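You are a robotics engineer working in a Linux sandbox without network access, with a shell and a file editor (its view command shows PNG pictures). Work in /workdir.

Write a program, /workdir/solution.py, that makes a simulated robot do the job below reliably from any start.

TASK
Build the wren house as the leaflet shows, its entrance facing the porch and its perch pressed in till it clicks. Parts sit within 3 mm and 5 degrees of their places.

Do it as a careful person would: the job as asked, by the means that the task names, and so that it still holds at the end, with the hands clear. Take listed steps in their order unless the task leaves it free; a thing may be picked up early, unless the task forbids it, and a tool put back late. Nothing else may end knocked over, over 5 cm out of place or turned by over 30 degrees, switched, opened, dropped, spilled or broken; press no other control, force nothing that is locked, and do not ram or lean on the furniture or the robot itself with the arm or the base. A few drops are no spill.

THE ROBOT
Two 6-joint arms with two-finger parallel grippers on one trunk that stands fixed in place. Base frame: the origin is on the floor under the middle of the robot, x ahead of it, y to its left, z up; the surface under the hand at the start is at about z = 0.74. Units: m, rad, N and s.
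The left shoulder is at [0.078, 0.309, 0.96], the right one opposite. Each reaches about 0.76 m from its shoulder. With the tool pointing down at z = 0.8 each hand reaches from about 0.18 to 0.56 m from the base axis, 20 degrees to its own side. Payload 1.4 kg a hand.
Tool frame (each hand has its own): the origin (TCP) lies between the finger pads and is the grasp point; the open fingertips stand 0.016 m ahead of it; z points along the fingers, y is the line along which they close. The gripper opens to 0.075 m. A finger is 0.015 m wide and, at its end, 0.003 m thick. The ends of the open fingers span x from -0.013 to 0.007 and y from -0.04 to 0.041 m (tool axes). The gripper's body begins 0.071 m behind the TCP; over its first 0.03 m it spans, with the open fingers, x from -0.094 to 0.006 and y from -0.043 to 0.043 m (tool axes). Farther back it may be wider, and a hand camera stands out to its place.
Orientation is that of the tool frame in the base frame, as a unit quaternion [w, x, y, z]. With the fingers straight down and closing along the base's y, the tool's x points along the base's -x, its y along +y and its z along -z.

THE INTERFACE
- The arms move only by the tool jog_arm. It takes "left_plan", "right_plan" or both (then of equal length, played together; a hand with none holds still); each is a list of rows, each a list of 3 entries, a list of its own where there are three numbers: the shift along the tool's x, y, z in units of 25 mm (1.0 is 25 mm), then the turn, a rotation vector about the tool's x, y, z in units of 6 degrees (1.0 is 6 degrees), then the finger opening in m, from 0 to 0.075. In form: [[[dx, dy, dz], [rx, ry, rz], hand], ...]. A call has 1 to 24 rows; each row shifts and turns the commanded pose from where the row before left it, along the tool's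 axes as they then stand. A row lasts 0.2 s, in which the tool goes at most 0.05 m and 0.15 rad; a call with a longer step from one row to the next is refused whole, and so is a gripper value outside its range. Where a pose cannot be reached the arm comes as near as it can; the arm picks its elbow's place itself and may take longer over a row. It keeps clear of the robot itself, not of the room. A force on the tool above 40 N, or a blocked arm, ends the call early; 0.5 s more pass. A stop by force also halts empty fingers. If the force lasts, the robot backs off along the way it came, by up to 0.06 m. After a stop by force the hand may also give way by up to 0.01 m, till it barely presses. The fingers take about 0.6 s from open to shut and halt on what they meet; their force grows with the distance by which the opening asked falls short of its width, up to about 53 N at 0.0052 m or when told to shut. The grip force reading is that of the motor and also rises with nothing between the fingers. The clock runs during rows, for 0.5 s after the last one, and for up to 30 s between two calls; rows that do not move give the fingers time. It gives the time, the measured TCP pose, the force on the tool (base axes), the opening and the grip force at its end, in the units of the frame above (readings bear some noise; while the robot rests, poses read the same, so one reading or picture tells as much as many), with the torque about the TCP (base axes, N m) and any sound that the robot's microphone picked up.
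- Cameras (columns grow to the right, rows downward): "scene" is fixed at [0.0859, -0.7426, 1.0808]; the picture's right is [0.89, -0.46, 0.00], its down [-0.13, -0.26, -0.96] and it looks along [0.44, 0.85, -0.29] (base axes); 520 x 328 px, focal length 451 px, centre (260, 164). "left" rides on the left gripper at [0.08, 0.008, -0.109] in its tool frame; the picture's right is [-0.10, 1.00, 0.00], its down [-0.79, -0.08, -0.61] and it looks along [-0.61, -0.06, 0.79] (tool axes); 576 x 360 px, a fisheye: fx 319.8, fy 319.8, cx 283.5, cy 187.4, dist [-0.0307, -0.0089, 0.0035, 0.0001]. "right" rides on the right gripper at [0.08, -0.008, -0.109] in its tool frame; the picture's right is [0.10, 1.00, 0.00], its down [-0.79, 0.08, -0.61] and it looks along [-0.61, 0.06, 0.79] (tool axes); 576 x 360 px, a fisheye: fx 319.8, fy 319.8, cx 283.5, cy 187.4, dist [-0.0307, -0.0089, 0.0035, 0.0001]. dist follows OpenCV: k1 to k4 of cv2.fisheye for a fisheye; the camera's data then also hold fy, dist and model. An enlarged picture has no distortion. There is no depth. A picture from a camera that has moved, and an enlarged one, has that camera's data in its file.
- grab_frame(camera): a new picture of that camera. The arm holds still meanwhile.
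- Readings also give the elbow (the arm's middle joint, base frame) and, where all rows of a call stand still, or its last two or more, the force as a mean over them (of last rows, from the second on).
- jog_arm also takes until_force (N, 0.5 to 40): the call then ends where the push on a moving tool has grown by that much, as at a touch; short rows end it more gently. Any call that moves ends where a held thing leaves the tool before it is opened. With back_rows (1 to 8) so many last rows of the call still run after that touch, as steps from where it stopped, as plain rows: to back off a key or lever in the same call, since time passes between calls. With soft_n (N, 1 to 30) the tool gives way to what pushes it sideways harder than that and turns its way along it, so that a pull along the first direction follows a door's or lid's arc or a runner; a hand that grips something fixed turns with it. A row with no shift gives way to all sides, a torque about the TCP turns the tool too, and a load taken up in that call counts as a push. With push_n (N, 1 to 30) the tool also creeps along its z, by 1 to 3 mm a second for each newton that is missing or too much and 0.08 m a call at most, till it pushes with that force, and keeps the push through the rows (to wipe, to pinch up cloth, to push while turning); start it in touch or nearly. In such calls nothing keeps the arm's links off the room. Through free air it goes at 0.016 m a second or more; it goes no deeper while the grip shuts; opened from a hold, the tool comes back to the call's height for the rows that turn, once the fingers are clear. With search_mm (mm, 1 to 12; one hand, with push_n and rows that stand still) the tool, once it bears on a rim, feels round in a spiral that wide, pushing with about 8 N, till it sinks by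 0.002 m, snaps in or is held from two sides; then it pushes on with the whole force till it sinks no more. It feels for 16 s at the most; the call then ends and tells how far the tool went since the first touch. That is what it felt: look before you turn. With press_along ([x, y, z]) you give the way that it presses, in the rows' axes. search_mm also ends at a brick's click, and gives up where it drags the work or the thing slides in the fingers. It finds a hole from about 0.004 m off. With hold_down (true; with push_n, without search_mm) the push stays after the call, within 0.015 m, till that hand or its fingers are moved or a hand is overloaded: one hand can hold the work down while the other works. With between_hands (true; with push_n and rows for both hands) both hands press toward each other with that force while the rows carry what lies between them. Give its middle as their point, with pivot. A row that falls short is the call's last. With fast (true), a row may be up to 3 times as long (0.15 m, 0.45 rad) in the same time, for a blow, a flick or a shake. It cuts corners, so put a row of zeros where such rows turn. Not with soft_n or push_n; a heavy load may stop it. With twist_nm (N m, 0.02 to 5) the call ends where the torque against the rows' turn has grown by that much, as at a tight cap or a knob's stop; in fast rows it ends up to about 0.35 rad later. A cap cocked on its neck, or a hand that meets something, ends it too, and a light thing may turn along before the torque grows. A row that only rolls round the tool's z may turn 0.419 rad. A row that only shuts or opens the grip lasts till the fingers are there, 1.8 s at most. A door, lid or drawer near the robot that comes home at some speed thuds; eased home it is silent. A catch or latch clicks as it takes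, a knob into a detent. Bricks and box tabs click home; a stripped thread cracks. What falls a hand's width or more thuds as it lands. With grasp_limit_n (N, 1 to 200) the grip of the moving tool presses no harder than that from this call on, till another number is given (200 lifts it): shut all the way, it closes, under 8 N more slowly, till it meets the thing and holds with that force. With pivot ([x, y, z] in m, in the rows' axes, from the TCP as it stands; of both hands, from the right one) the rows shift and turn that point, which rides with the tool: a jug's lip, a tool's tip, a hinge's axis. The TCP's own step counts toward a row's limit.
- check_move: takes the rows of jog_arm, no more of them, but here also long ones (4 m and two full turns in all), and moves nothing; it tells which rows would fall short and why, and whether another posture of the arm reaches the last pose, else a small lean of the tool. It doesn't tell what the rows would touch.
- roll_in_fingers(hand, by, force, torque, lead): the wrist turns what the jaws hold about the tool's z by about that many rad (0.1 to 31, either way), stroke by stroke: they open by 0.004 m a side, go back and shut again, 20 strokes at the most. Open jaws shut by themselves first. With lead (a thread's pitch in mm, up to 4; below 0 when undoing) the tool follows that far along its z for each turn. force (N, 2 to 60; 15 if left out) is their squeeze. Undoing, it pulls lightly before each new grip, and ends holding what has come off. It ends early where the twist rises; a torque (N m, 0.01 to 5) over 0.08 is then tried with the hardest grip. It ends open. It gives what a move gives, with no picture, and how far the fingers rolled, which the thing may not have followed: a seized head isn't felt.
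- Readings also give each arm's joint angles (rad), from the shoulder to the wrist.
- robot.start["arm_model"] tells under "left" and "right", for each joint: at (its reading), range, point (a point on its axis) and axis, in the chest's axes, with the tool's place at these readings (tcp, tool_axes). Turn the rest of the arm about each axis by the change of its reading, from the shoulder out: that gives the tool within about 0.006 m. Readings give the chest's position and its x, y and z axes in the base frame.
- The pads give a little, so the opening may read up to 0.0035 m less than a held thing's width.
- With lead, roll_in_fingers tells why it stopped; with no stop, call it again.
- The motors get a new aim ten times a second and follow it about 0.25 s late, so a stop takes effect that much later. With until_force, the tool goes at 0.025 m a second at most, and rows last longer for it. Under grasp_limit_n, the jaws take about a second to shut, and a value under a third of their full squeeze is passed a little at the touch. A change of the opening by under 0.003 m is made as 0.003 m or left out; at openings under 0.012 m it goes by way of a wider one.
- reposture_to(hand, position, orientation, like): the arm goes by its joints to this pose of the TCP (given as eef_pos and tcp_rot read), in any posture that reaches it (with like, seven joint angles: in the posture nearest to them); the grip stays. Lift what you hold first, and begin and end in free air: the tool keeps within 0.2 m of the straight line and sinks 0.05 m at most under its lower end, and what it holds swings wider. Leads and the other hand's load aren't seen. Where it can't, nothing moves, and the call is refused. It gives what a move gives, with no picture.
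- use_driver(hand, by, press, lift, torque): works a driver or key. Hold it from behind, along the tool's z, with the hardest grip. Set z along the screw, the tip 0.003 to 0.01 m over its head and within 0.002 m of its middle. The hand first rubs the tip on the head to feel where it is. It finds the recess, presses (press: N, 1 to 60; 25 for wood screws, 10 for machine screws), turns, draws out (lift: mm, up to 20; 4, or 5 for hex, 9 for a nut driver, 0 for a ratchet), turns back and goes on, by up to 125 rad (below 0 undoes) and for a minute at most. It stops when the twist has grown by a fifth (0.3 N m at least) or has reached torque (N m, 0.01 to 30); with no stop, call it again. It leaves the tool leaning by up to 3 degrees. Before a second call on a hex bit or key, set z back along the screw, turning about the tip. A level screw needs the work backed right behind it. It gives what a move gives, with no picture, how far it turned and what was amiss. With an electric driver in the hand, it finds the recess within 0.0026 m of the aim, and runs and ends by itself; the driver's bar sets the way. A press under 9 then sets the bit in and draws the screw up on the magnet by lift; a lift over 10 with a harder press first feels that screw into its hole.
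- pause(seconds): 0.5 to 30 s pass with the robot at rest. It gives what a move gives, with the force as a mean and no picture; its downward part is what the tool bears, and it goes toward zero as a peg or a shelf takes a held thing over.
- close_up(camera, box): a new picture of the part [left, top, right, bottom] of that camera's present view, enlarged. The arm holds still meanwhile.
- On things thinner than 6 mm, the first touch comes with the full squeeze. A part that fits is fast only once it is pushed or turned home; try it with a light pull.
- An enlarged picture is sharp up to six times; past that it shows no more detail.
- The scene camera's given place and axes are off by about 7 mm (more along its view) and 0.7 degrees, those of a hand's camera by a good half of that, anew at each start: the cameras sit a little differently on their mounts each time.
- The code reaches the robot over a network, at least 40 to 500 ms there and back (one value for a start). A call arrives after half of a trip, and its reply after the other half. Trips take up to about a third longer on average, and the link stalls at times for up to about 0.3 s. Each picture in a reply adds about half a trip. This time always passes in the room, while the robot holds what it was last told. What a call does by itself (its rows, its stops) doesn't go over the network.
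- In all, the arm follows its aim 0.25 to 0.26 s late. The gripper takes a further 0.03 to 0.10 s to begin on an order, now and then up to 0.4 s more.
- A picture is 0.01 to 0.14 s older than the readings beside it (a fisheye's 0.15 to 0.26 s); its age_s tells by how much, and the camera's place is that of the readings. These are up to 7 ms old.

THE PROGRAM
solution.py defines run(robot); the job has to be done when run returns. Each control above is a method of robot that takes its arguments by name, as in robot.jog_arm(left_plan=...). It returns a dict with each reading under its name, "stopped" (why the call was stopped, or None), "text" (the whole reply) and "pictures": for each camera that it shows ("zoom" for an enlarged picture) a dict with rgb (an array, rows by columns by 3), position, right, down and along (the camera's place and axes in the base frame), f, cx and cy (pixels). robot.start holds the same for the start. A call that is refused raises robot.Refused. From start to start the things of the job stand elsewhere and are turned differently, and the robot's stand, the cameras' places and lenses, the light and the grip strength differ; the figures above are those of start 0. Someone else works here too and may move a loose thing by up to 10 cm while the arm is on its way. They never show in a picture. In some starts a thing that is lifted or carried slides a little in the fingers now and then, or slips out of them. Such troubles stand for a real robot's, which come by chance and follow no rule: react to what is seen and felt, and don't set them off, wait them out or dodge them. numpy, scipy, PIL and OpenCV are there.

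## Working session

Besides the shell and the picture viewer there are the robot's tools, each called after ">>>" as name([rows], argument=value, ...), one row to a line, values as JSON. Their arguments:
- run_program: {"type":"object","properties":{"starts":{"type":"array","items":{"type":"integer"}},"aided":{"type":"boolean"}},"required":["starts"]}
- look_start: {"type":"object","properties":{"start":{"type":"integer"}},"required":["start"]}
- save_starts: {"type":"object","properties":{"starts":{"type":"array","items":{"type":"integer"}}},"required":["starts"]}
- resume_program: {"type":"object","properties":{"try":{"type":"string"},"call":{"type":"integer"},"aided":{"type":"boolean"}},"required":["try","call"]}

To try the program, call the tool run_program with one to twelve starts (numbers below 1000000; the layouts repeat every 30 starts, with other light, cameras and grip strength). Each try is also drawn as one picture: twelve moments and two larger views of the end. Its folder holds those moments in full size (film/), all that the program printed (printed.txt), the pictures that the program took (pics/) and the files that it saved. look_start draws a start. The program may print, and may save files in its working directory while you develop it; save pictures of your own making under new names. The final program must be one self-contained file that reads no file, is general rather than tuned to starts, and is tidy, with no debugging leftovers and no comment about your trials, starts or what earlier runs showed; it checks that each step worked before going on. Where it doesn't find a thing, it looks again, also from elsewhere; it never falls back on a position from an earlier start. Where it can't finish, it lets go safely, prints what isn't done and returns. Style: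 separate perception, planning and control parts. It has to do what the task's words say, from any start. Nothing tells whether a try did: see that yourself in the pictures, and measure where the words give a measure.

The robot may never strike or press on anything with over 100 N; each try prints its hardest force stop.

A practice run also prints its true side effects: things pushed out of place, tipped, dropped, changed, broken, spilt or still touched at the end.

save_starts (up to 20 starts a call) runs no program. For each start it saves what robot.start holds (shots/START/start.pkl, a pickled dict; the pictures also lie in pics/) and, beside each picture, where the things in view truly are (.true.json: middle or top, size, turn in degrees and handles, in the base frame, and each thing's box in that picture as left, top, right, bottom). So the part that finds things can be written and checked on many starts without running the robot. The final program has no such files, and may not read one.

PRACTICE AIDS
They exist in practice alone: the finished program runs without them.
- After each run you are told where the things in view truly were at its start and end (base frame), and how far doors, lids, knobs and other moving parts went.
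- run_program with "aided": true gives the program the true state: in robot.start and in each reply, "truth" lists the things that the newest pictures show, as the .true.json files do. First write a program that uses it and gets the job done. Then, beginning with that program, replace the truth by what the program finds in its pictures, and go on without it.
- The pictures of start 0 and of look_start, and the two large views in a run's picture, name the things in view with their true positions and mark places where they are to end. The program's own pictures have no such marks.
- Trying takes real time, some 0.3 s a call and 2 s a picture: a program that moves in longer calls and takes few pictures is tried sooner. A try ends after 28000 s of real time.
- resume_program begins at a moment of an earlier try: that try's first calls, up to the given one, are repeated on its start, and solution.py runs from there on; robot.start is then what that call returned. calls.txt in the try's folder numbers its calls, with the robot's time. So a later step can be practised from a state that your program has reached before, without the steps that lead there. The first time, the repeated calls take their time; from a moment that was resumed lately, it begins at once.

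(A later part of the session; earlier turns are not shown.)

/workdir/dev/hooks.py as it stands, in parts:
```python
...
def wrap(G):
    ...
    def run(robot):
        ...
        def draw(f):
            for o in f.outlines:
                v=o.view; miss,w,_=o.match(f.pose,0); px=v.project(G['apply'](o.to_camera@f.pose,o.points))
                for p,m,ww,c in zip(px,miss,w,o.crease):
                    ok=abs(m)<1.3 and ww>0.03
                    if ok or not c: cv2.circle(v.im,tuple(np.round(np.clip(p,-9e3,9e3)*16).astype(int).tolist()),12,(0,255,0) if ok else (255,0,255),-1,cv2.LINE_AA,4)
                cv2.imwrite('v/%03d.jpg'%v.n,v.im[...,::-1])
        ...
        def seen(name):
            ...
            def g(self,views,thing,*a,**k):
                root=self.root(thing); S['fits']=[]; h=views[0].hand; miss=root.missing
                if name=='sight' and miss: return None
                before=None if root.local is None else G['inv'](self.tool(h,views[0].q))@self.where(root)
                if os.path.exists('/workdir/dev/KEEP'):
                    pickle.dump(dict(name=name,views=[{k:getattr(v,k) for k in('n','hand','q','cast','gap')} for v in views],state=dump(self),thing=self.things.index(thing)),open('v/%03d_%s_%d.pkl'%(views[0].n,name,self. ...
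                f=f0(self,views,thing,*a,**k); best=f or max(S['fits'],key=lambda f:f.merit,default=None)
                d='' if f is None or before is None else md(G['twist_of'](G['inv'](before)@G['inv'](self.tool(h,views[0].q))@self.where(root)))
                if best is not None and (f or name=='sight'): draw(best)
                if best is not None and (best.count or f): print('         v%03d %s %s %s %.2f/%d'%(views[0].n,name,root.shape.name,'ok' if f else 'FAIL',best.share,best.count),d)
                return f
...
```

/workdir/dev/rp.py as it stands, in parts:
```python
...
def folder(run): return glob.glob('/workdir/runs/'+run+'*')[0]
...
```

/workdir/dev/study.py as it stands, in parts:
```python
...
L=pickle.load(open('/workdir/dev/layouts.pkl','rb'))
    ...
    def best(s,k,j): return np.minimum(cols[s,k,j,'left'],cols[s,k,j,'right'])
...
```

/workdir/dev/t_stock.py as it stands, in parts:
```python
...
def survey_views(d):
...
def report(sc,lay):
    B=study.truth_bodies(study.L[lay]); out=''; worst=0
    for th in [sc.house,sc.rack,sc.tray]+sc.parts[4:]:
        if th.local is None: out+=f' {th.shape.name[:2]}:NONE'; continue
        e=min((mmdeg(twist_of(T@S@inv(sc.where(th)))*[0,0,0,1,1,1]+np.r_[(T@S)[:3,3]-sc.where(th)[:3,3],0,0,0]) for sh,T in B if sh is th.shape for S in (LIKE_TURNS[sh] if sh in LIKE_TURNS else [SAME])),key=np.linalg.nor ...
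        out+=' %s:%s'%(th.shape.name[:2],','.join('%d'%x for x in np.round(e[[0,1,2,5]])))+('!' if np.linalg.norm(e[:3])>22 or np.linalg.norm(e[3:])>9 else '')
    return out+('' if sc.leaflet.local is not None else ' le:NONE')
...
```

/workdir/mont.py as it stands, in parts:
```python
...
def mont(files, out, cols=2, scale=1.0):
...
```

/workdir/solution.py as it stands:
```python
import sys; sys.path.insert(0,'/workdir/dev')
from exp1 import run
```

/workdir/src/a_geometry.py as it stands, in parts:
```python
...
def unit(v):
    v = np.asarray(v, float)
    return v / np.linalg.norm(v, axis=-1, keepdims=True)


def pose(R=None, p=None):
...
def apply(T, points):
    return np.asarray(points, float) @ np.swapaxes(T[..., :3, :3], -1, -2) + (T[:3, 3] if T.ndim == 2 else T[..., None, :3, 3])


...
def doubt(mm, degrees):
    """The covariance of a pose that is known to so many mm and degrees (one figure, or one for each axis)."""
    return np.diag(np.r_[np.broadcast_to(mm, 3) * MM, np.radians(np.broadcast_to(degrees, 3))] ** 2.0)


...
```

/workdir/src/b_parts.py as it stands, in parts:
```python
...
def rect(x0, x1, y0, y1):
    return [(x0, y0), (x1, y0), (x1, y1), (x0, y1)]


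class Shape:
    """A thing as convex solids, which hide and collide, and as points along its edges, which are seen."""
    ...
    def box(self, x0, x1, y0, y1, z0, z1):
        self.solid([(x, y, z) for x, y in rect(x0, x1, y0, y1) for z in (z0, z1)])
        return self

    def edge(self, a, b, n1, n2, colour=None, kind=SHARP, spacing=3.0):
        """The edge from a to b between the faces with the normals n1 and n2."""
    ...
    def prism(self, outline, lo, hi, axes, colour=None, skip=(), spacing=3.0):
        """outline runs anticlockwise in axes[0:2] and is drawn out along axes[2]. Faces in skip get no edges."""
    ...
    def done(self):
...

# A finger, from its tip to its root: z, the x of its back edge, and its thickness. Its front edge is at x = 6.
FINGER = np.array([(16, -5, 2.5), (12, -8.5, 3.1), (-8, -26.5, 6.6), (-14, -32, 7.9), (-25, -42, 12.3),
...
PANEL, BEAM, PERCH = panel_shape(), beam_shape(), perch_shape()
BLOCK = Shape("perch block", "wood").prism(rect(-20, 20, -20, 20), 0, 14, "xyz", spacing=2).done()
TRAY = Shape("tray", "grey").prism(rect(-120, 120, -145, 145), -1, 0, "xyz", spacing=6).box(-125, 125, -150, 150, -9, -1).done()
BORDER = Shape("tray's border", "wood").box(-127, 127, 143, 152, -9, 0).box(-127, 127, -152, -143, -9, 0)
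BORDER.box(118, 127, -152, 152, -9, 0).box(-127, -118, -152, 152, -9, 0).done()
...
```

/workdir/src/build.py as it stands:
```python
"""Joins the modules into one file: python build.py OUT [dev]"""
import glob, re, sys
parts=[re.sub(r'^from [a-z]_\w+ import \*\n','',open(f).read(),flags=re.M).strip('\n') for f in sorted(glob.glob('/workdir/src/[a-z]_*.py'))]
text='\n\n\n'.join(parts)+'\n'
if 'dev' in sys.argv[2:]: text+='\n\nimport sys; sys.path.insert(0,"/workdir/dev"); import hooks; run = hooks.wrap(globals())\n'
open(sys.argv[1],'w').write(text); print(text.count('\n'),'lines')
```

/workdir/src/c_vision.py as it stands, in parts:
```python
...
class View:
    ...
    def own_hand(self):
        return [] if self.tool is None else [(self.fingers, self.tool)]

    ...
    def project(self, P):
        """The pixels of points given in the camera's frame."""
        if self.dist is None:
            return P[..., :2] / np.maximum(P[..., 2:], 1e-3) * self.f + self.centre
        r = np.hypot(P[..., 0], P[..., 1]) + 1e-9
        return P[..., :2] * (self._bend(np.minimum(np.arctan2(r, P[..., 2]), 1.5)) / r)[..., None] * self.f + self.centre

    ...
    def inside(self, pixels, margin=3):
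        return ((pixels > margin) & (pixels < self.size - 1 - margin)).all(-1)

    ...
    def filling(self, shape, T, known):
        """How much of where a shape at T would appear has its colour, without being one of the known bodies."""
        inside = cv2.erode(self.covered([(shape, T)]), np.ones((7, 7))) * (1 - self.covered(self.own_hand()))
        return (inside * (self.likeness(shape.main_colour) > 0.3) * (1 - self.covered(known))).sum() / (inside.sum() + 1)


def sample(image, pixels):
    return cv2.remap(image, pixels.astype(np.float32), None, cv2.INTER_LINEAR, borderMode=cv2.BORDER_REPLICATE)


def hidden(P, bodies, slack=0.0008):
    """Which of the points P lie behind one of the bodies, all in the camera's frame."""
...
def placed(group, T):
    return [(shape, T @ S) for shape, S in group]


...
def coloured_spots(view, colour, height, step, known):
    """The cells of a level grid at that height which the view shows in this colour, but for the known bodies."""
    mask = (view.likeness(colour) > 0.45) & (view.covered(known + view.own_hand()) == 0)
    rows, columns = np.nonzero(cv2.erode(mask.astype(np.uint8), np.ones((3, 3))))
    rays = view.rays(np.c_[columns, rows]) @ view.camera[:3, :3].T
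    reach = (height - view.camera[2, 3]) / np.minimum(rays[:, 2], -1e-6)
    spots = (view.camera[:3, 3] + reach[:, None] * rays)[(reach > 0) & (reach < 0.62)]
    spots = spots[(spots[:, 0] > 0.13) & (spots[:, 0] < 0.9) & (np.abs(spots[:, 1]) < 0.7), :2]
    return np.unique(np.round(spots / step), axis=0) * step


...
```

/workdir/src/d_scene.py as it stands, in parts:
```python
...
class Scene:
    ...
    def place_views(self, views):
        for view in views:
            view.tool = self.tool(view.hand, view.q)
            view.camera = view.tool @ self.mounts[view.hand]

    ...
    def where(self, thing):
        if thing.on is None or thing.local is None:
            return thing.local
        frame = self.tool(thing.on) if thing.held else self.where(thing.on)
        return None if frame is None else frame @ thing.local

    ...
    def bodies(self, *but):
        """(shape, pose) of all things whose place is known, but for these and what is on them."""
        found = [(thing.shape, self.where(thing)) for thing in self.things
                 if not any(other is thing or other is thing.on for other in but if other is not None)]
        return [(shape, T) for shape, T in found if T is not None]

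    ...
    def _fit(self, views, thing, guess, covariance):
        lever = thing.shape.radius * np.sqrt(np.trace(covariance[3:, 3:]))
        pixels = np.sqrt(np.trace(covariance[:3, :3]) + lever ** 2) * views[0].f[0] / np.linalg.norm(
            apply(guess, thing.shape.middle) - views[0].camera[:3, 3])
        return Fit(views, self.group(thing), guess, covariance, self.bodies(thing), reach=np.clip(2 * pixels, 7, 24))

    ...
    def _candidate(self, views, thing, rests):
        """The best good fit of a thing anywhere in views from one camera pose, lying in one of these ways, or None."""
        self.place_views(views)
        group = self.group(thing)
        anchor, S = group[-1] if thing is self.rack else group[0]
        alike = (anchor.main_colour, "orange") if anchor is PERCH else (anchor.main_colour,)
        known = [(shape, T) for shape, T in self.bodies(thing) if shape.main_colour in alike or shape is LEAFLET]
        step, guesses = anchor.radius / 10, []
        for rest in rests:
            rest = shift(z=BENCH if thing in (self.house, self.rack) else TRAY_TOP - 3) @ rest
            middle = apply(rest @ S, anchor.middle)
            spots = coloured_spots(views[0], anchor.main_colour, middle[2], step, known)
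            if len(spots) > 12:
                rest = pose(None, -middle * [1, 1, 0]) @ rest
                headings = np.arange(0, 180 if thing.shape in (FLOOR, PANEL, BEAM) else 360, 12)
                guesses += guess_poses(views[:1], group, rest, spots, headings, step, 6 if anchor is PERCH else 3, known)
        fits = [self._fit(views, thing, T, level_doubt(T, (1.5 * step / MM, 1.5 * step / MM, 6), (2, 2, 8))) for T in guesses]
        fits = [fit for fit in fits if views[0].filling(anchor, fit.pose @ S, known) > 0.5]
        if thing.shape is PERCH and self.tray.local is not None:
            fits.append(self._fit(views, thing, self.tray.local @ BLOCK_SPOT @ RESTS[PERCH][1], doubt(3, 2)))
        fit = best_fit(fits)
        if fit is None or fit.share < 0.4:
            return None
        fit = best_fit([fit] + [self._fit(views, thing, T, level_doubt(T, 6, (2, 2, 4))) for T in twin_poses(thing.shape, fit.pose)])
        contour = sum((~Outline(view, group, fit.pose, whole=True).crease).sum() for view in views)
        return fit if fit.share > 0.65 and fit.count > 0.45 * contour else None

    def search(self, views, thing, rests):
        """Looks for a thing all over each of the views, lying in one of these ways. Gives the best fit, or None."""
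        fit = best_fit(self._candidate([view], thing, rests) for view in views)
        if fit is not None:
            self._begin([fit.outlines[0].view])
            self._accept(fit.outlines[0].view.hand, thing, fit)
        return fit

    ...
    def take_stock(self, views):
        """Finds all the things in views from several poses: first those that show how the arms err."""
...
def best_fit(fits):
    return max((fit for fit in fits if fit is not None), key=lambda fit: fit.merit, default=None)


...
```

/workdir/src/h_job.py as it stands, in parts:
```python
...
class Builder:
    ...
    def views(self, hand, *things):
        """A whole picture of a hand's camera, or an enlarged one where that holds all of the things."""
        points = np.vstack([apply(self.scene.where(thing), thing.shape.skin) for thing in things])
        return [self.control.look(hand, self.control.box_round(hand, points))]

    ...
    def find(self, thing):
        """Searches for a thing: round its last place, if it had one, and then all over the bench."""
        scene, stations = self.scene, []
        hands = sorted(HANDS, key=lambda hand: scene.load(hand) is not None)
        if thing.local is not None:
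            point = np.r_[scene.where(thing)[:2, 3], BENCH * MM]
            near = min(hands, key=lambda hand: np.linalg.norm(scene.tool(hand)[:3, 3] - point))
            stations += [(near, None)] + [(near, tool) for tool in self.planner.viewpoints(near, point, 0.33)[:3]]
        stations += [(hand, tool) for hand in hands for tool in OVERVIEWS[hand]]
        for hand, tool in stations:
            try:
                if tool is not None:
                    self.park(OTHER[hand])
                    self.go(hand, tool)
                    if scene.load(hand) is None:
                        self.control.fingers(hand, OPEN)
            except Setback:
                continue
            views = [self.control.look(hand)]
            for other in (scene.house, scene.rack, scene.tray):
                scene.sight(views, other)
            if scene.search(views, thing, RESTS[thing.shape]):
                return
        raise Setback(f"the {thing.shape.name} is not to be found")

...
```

```bash
cd /workdir/dev; rm -f /tmp/m.png; cat > t_perch.py <<'E'
from t_stock import *
ims=[];lab=[]
for d in [d for a in sys.argv[1:] for d in sorted(glob.glob('/workdir/runs/'+a+'*'))]:
    sc,V,ff=survey_views(d); fits=[]; f0=sc.search
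    def g(v,t,r):
        f=f0(v,t,r); fits.append(f); return f
    sc.search=g; sc.take_stock(V); f=fits[-1] if not sc.tray.missing else None
    if f is None:
        v=V[2]; c=v.project(apply(inv(v.camera),sc.tray.local[:3,3])); w=150
    else: v=f.outlines[0].view; c=f.outlines[0].pixels.mean(0); w=50
    im=draw(v,[f],140/w); c=c*140/w
    ims.append(cv2.getRectSubPix(im,(280,280),tuple(c))); lab.append(d[14:]+(' %.2f %d'%(f.share,f.count) if f else ''))
snaps.mont(ims,'/tmp/m.png',6,1,lab)
E
python t_perch.py 012_start30 012_start33 012_start39 012_start40 012_start47 012_start56 012_start57 012_start58 015
```

```text
(no output)
```

View /tmp/m.png

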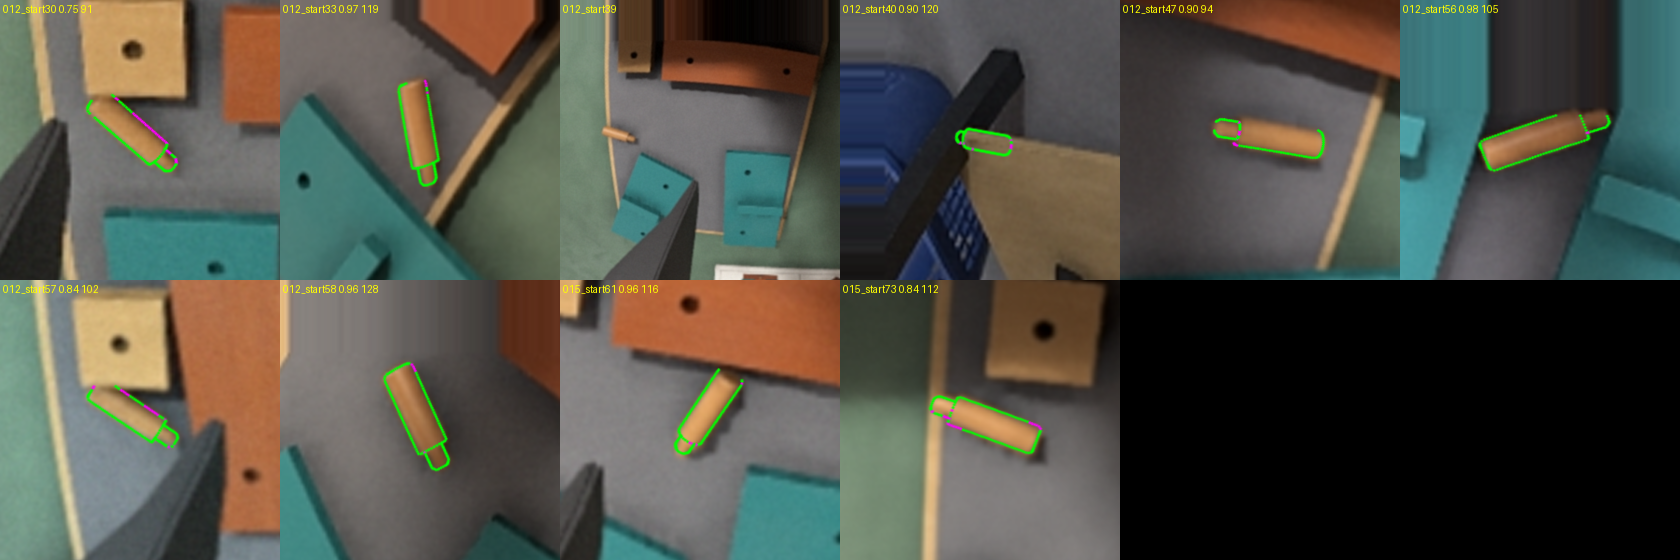

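```bash
cd /workdir/src; python - <<'E'
s=open('d_scene.py').read()
s=s.replace('''            if len(spots) > 12:
''','''            if anchor is PERCH:
                spots = spots[cdist(spots, [self.where(near)[:2, 3] for near in (thing, self.tray) if near.local is not None]).min(1) < 0.21]
            if len(spots) > 12:
''')
s=s.replace('''        fits = [fit for fit in fits if views[0].filling(anchor, fit.pose @ S, known) > 0.5]
''','''        fits = [fit for fit in fits if views[0].filling(anchor, fit.pose @ S, [body for body in known if body[0] is not BORDER]) > 0.5]
''')
open('d_scene.py','w').write(s)
E
cd ../dev; rm -f /tmp/m.png; python - <<'E'
from t_stock import *
import d_scene
for run in ('012_start39','012_start40'):
    sc,V,ff=survey_views(folder(run)); f0=sc._fit
    def g(v,t,*a):
        f=f0(v,t,*a)
        if t.shape is PERCH: print(V.index(v[0]),f.pose[:3,3]*1e3,'%.2f %d'%(f.share,f.count),v[0].filling(PERCH,f.pose,[]))
        return f
    sc._fit=g; sc.take_stock(V); print(sc.parts[7].local)
E
```

```text
0 [ 223.88 -385.1   762.03] 0.00 0 0.0
1 [ 223.88 -385.1   762.03] 0.00 0 0.0
2 [ 224.28 -383.57  761.39] 0.16 16 0.9035533
None
0 [ 387.94 -187.08  763.23] 0.00 0 0.0
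1 [ 419.67 -210.25  750.92] 0.71 57 0.9964413
1 [ 391.98 -213.96  750.37] 0.84 52 0.9969512
1 [ 393.25 -220.19  751.53] 0.58 41 0.8145897
1 [ 427.56 -210.94  750.11] 0.60 56 0.8825215
1 [ 388.6  -187.31  763.27] 0.27 8 0.85026735
1 [ 419.89 -210.24  749.86] 0.70 55 0.9964413
2 [ 424.29 -210.98  750.44] 0.75 69 0.94071144
2 [ 395.66 -213.79  750.23] 0.69 86 0.996
2 [ 387.88 -185.02  763.58] 0.56 57 0.74883723
2 [ 395.79 -213.75  749.47] 0.74 84 0.9879518
[[-0.99  0.13 -0.    0.39]
 [-0.13 -0.99  0.   -0.21]
 [-0.    0.    1.    0.75]
 [ 0.    0.    0.    1.  ]]
```

```bash
cd /workdir/dev; rm -f /tmp/m.png; python t_stock.py 012_start40; python -c "
import study
print([ (t['name'],t['centre']) for t in study.L[10] if t['name'] in('perch','ridge beam')])"
```

```text
012_start40 TT  fl:9,-15,0,-2 ra:19,-18,0,-2! tr:-7,-16,1,-2 ro:-9,-19,0,-3 ro:-3,-17,0,-2 ri:-4,-14,0,-3 pe:-11,-10,0,-9 7s
[('ridge beam', [0.408, -0.065, 0.758]), ('perch', [0.394, -0.225, 0.755])]
```

View /tmp/m.png

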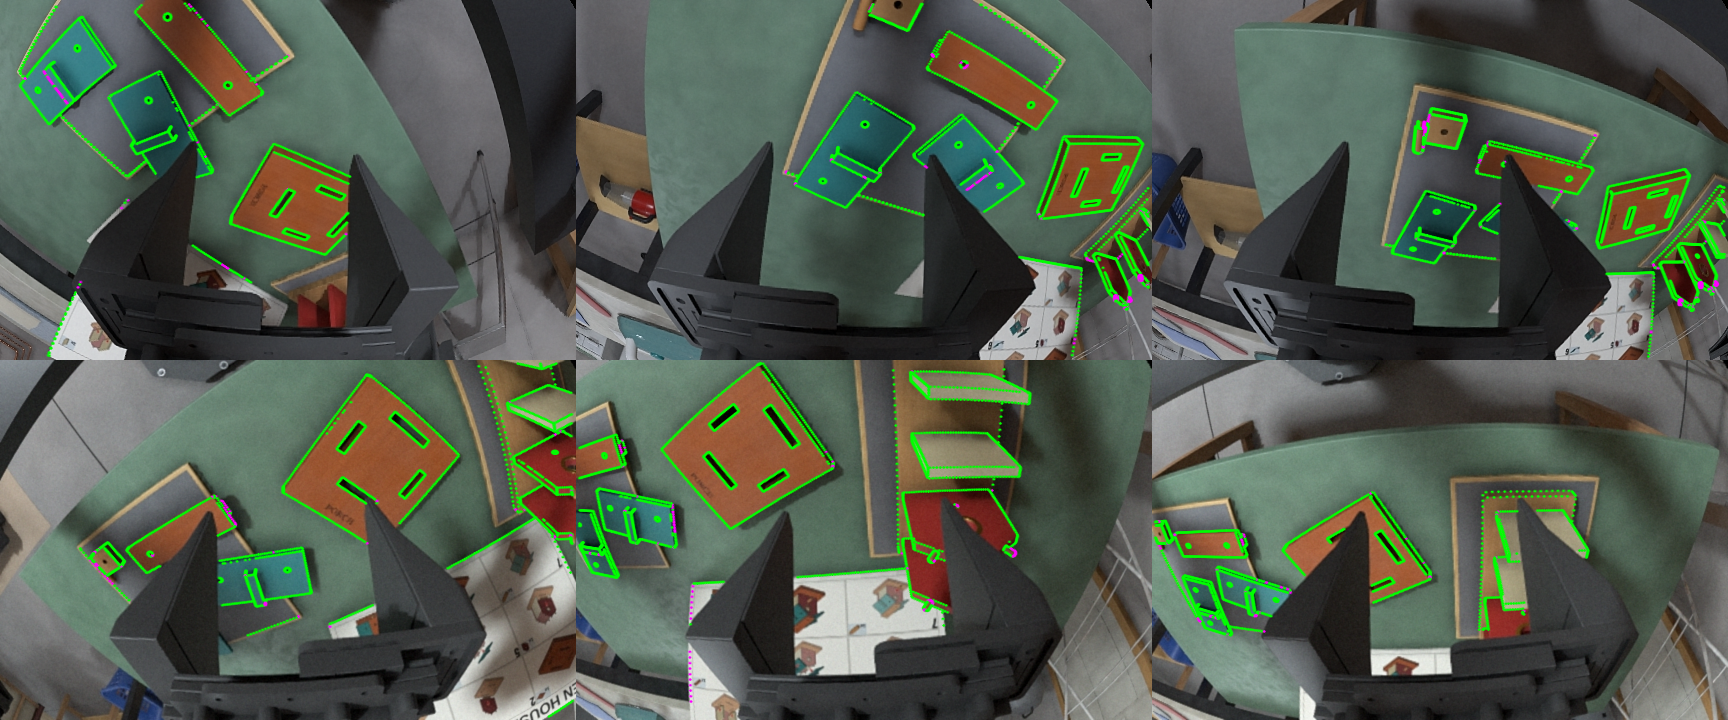

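```bash
cd /workdir/src; python - <<'E'
s=open('b_parts.py').read()
s=s.replace('''TRAY = Shape("tray", "grey").prism(rect(-120, 120, -145, 145), -1, 0, "xyz", spacing=6).box(-125, 125, -150, 150, -9, -1).done()
''','''TRAY = tray_shape()
''')
s=s.replace('''# A finger, from''','''def tray_shape():
    """The origin is on top, amid the mat, whose edges are the ones looked for."""
    shape, corners = Shape("tray", "grey").box(-125, 125, -150, 150, -9, 0), [(x, y, 0) for x, y in rect(-120, 120, -145, 145)]
    for a, b in zip(corners, corners[1:] + corners[:1]):
        shape.edge(a, b, (0, 0, 1), unit(np.add(a, b) - (0, 0, 9999)), spacing=6)
    return shape.done()


# A finger, from''')
open('b_parts.py','w').write(s)
s=open('d_scene.py').read()
s=s.replace('''        step, guesses = anchor.radius / 10, []
''','''        step, guesses, solid = anchor.radius / 10, [], [body for body in known if body[0] is not BORDER]
''')
s=s.replace("6 if anchor is PERCH else 3, known)","6 if anchor is PERCH else 3, solid)").replace("[body for body in known if body[0] is not BORDER]) > 0.5]","solid) > 0.5]")
open('d_scene.py','w').write(s)
s=open('c_vision.py').read()
s=s.replace("np.nonzero(cv2.erode(mask.astype(np.uint8), np.ones((3, 3))))","np.nonzero(cv2.dilate(cv2.erode(mask.astype(np.uint8), np.ones((5, 5))), np.ones((13, 13))))")
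open('c_vision.py','w').write(s)
s=open('../dev/t_stock.py').read()
s=s.replace("        out+=' %s:%s'","        if th.shape is PERCH: e=np.r_[apply([T for sh,T in B if sh is PERCH][0],PERCH.middle)-apply(sc.where(th),PERCH.middle),0,0,0]*1e3\n        out+=' %s:%s'").replace(">22 or",">30 or")
open('../dev/t_stock.py','w').write(s)
E
cd ../dev; (python t_stock.py 012_start3 012_start4 > /tmp/a.txt 2>&1 &  python t_stock.py 012_start5 015 > /tmp/b.txt 2>&1; wait); cat /tmp/a.txt /tmp/b.txt
```

```text
012_start30 FT  fl:10,-5,0,-1 ra:13,-6,0,-1 tr:4,-4,1,0 ro:4,-4,0,0 ro:6,-5,0,0 ri:7,-3,0,-1 pe:4,-3,0,0 8s
012_start32 TT  fl:4,-4,0,-1 ra:8,-5,0,-1 tr:-1,-2,1,-1 ro:-2,-4,0,-1 ro:0,-4,0,-1 ri:0,-2,0,-1 pe:-1,-1,0,0 8s
012_start33 TT  fl:1,-16,0,-1 ra:11,-17,0,-2 tr:-9,-14,1,-2 ro:-6,-16,0,-2 ro:-15,-13,1,-2 ri:-7,-11,0,-2 pe:-4,-13,0,0 8s
012_start35 TF  fl:-9,1,0,1 ra:-10,0,0,0 tr:-8,4,0,0 ro:-11,4,0,0 ro:-9,2,0,0 ri:-9,2,0,0 pe:-8,4,0,0 8s
012_start39 TT  fl:3,0,0,0 ra:2,-1,0,0 tr:3,2,1,0 ro:3,0,0,0 ro:4,1,0,0 ri:4,0,0,0 pe:3,3,0,0 8s
012_start40 TT  fl:9,-15,0,-2 ra:19,-18,0,-2 tr:-8,-16,1,-3 ro:-10,-19,0,-3 ro:-3,-17,0,-2 ri:-5,-14,0,-3 pe:-14,-13,0,0 8s
012_start47 TT  fl:-10,4,0,1 ra:-13,3,0,0 tr:-7,6,0,0 ro:-8,4,0,1 ro:-9,5,0,0 ri:-9,2,0,1 pe:-7,4,0,0 7s
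012_start49 TT  fl:3,-3,0,0 ra:5,-3,0,-1 tr:1,-1,2,0 ro:1,-1,0,0 ro:2,-2,0,-1 ri:2,-1,0,0 pe:57,-113,31,0! 8s
012_start52 TT  fl:-6,0,0,0 ra:-5,0,0,0 tr:-9,1,1,0 ro:-7,1,0,0 ro:-9,1,0,0 ri:-7,1,0,-1 pe:-6,3,0,0 8s
012_start56 TT  fl:5,-8,0,-1 ra:11,-7,0,-1 tr:-1,-6,1,-1 ro:2,-8,0,-1 ro:-4,-7,0,-1 ri:0,-4,0,-2 pe:0,-7,0,0 7s
012_start57 TT  fl:3,0,0,0 ra:5,0,0,0 tr:1,3,0,0 ro:2,2,0,0 ro:1,2,0,0 ri:2,3,0,0 pe:0,3,0,0 7s
012_start58 TT  fl:-1,-7,0,-1 ra:4,-8,0,-1 tr:-4,-6,2,-1 ro:-2,-7,0,-1 ro:-4,-7,0,-1 ri:-3,-7,0,-1 pe:-4,-5,0,0 7s
015_start61 TT  fl:1,-3,0,-1 ra:6,-4,0,-1 tr:-5,-1,1,-1 ro:-3,-3,0,-1 ro:-4,-4,0,-1 ri:-2,-1,0,-1 pe:-2,-2,0,0 8s
015_start73 TT  fl:6,7,0,2 ra:-4,8,0,2 tr:16,10,1,2 ro:13,11,0,2 ro:20,12,0,2 ri:15,4,0,2 pe:20,8,0,0 7s
```

```bash
cd /workdir/dev; rm -f /tmp/m.png; python - <<'E'
from t_stock import *
for run in ('012_start49',):
    sc,V,ff=survey_views(folder(run)); f0=sc._fit; fits=[]
    def g(v,t,*a):
        f=f0(v,t,*a)
        if t.shape is PERCH and f.share>0.5: print(V.index(v[0]),f.pose[:3,3]*1e3,'%.2f %d'%(f.share,f.count),v[0].filling(PERCH,f.pose,[])); fits.append(f)
        return f
    sc._fit=g; sc.take_stock(V); snaps.mont([draw(v,fits,1.5) for v in V[1:3]],'/tmp/m.png',2)
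E
```

```text
2 [ 242.93 -223.46  750.99] 0.70 75 0.7791563
2 [ 239.54 -192.08  751.24] 0.78 75 0.7892031
2 [ 298.78 -319.49  762.53] 0.64 65 0.9953917
2 [ 243.99 -218.71  751.01] 0.65 77 0.68939394
```

View /tmp/m.png

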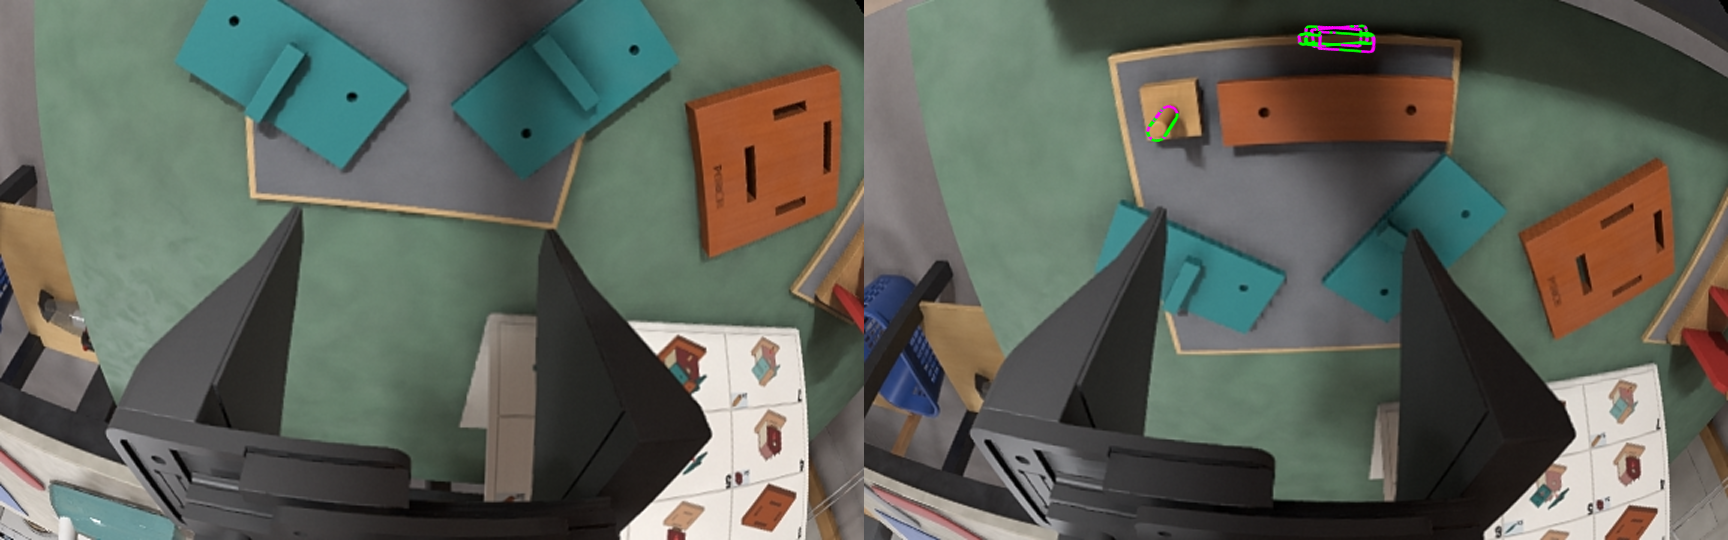

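```bash
cd /workdir/src; python - <<'E'
s=open('d_scene.py').read()
a=s.index("        fits = [fit for fit in fits if views[0].filling"); b=s.index("        fit = best_fit(fits)\n")
s=s[:a]+'''        fits = [fit for fit in fits if views[0].filling(anchor, fit.pose @ S, known) > 0.35]
'''+s[b:]
s=s.replace('''    def search(self, views, thing, rests):
        """Looks for a thing all over each of the views, lying in one of these ways. Gives the best fit, or None."""
        fit = best_fit(self._candidate([view], thing, rests) for view in views)
''','''    def _perch_in_block(self, view):
        """The fit of the perch standing in its block, if the view shows no dark hole there; else None."""
        perch, top = self.parts[-1], self.tray.local @ BLOCK_SPOT @ RESTS[PERCH][1]
        self.place_views([view])
        P = apply(inv(view.camera) @ top, np.mgrid[0:1, -12:13:3, -12:13:3].reshape(3, -1).T * MM)
        if not view.inside(view.project(P)).all() or hidden(P, placed(self.bodies(perch) + view.own_hand(), inv(view.camera))).any():
            return None
        light = sample(view.rgb, view.project(P)[None])[0].max(1)
        fit = self._fit([view], perch, top, doubt(2, 1.5))
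        return fit if light.min() > 0.3 * np.median(light) and fit.share > 0.45 else None

    def search(self, views, thing, rests):
        """Looks for a thing all over each of the views, lying in one of these ways. Gives the best fit, or None."""
        fit = best_fit(map(self._perch_in_block, views)) if thing.shape is PERCH and not self.tray.missing else None
        fit = fit or best_fit(self._candidate([view], thing, rests) for view in views)
''')
open('d_scene.py','w').write(s)
E
cd ../dev; python - <<'E'
from t_stock import *
for d in sorted(glob.glob('/workdir/runs/012_*')+glob.glob('/workdir/runs/015_*')):
    sc,V,ff=survey_views(d); f0=sc._perch_in_block; out=[]
    def g(view):
        self=sc; perch, top = self.parts[-1], self.tray.local @ BLOCK_SPOT @ RESTS[PERCH][1]; self.place_views([view])
        P = apply(inv(view.camera) @ top, np.mgrid[0:1, -12:13:3, -12:13:3].reshape(3, -1).T * MM)
        if view.inside(view.project(P)).all():
            light = sample(view.rgb, view.project(P)[None])[0].max(1); out.append('%.2f/%.2f'%(light.min()/np.median(light),self._fit([view], perch, top, doubt(2, 1.5)).share))
        return f0(view)
    sc._perch_in_block=g; sc.take_stock(V); print(d[14:],out,report(sc,int(d.split('start')[1])%30).split()[-1])
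E
```

```text
012_start30 ['0.32/0.21'] pe:4,-3,0,0
012_start32 ['0.67/0.85'] pe:-2,-1,0,0
012_start33 ['0.34/0.17'] pe:-4,-13,0,0
012_start35 ['0.01/0.21'] pe:-8,4,0,0
012_start39 ['0.10/0.28'] pe:3,3,0,0
012_start40 ['0.32/0.57'] pe:5,-40,-21,0!
012_start47 [] pe:-7,4,0,0
012_start49 ['0.46/0.67'] pe:-1,1,0,0
012_start52 ['0.08/0.45', '0.51/0.22'] pe:-6,3,0,0
012_start56 [] pe:0,-7,0,0
012_start57 ['0.31/0.20'] pe:0,3,0,0
012_start58 ['0.27/0.30'] pe:-4,-5,0,0
015_start61 ['0.29/0.27'] pe:-2,-2,0,0
015_start73 ['0.07/0.13'] pe:20,8,0,0
```

```bash
cd /workdir/src; sed -i 's/light.min() > 0.3 \* np.median(light) and fit.share > 0.45/light.min() > 0.4 * np.median(light) and fit.share > 0.5/' d_scene.py; python - <<'E'
s=open('h_job.py').read()
s=s.replace("if scene.search(views, thing, RESTS[thing.shape]):","if scene.search(views, thing, RESTS[thing.shape]):")
open('h_job.py','w').write(s)
s=open('../dev/hooks.py').read()
s=s.replace("""                if best is not None and (best.count or f): print('         v%03d %s %s %s %.2f/%d'%(views[0].n,""","""                if best is not None and (best.count>25 or f): print('         v%03d %s %s %s %.2f/%d'%(f.outlines[0].view.n if f else views[0].n,""")
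s=s.replace("if os.path.exists('/workdir/dev/KEEP'):","if os.path.exists('/workdir/dev/KEEP') and S['n']>10:")
open('../dev/hooks.py','w').write(s)
s=open('../dev/mock.py').read()
open('../dev/mock.py','w').write(s)
E
python build.py ../solution.py dev; cd ../dev; python mock.py 1
```

```text
2074 lines
no grip on the perch leads to its place
no grip on the perch leads to its place
no grip on the perch leads to its place
no grip on the perch leads to its place
no grip on the perch leads to its place
no grip on the perch leads to its place
1 left ['perch'] sim 289 calls 155 pics 46 cpu 32
```

>>> run_program(starts=[61,73])

```text
start 61: the program ran to its end; ended at 270 s after 194 calls; force stops 0; side effects: wren perch is still touched; picture: runs/017_start61/film.png
truly, at the start (base frame, m): wren house floor middle [0.454, -0.018, 0.749], turned 101.0 degrees; plain gable middle [0.495, 0.239, 0.828], turned -100.0 degrees; entrance gable middle [0.426, 0.251, 0.828], turned -100.0 degrees; wren house wall middle [0.352, 0.264, 0.803], turned -100.0 degrees; roof panel middle [0.451, -0.229, 0.759], turned -95.0 degrees; wren house wall middle [0.283, 0.277, 0.803], turned -100.0 degrees; roof panel middle [0.481, -0.355, 0.759], turned -116.0 degrees; ridge beam middle [0.295, -0.24, 0.758], turned -5.0 degrees; perch middle [0.347, -0.282, 0.755], turned 144.0 degrees; roof parts board middle [0.391, -0.283, 0.751], turned -95.0 degrees; slotted wall board middle [0.387, 0.258, 0.752], turned -100.0 degrees
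truly, at the end (base frame, m): wren house floor middle [0.355, 0.018, 0.749], turned 148.0 degrees; plain gable middle [0.32, -0.038, 0.821], turned 149.0 degrees; entrance gable middle [0.373, 0.047, 0.821], turned 149.0 degrees; wren house wall middle [0.389, -0.022, 0.796], turned 59.0 degrees; roof panel middle [0.39, -0.023, 0.868], turned -32.0 degrees; wren house wall middle [0.304, 0.031, 0.796], turned 59.0 degrees; roof panel middle [0.303, 0.031, 0.868], turned 148.0 degrees; ridge beam middle [0.346, 0.004, 0.892], turned -32.0 degrees; perch middle [0.238, -0.408, 0.995], turned 89.0 degrees; roof parts board middle [0.391, -0.283, 0.751], turned -95.0 degrees; slotted wall board middle [0.387, 0.258, 0.752], turned -100.0 degrees
the ridge beam did not go in, by 13 mm
the perch can be laid down nowhere
the perch can be laid down nowhere
the perch can be laid down nowhere
the perch can be laid down nowhere
the perch can be laid down nowhere

start 73: the program ran to its end; ended at 153 s after 116 calls; force stops 0; side effects: wren side0 is still touched; picture: runs/017_start73/film.png
truly, at the start (base frame, m): wren house floor middle [0.306, 0.092, 0.749], turned 50.0 degrees; plain gable middle [0.447, 0.375, 0.828], turned -93.0 degrees; entrance gable middle [0.377, 0.379, 0.828], turned -93.0 degrees; wren house wall middle [0.302, 0.384, 0.803], turned -93.0 degrees; roof panel middle [0.393, -0.119, 0.759], turned 57.0 degrees; wren house wall middle [0.232, 0.388, 0.803], turned -93.0 degrees; roof panel middle [0.419, -0.306, 0.759], turned 68.0 degrees; ridge beam middle [0.234, -0.128, 0.758], turned 172.0 degrees; perch middle [0.267, -0.302, 0.755], turned 58.0 degrees; roof parts board middle [0.338, -0.206, 0.751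], turned -94.0 degrees; slotted wall board middle [0.337, 0.382, 0.752], turned -93.0 degrees; wren house leaflet middle [0.636, 0.046, 0.873], turned -95.0 degrees
truly, at the end (base frame, m): wren house floor middle [0.327, 0.063, 0.749], turned 32.0 degrees; plain gable middle [0.293, 0.118, 0.821], turned -147.0 degrees; entrance gable middle [0.377, 0.379, 0.828], turned -93.0 degrees; wren house wall middle [0.228, 0.412, 0.956], turned -178.0 degrees; roof panel middle [0.393, -0.119, 0.759], turned 57.0 degrees; wren house wall middle [0.232, 0.388, 0.803], turned -93.0 degrees; roof panel middle [0.419, -0.306, 0.759], turned 68.0 degrees; ridge beam middle [0.234, -0.128, 0.758], turned 172.0 degrees; perch middle [0.267, -0.302, 0.755], turned 58.0 degrees; slotted wall board middle [0.337, 0.382, 0.752], turned -93.0 degrees; roof parts board middle [0.338, -0.206, 0.751], turned -94.0 degrees
the floor is not where it was
the plain gable is not where it was
the plain gable is not seen in the hand
the wall did not go in, by 15 mm
the wall did not go in, by 16 mm
the wall did not go in, by 15 mm
```

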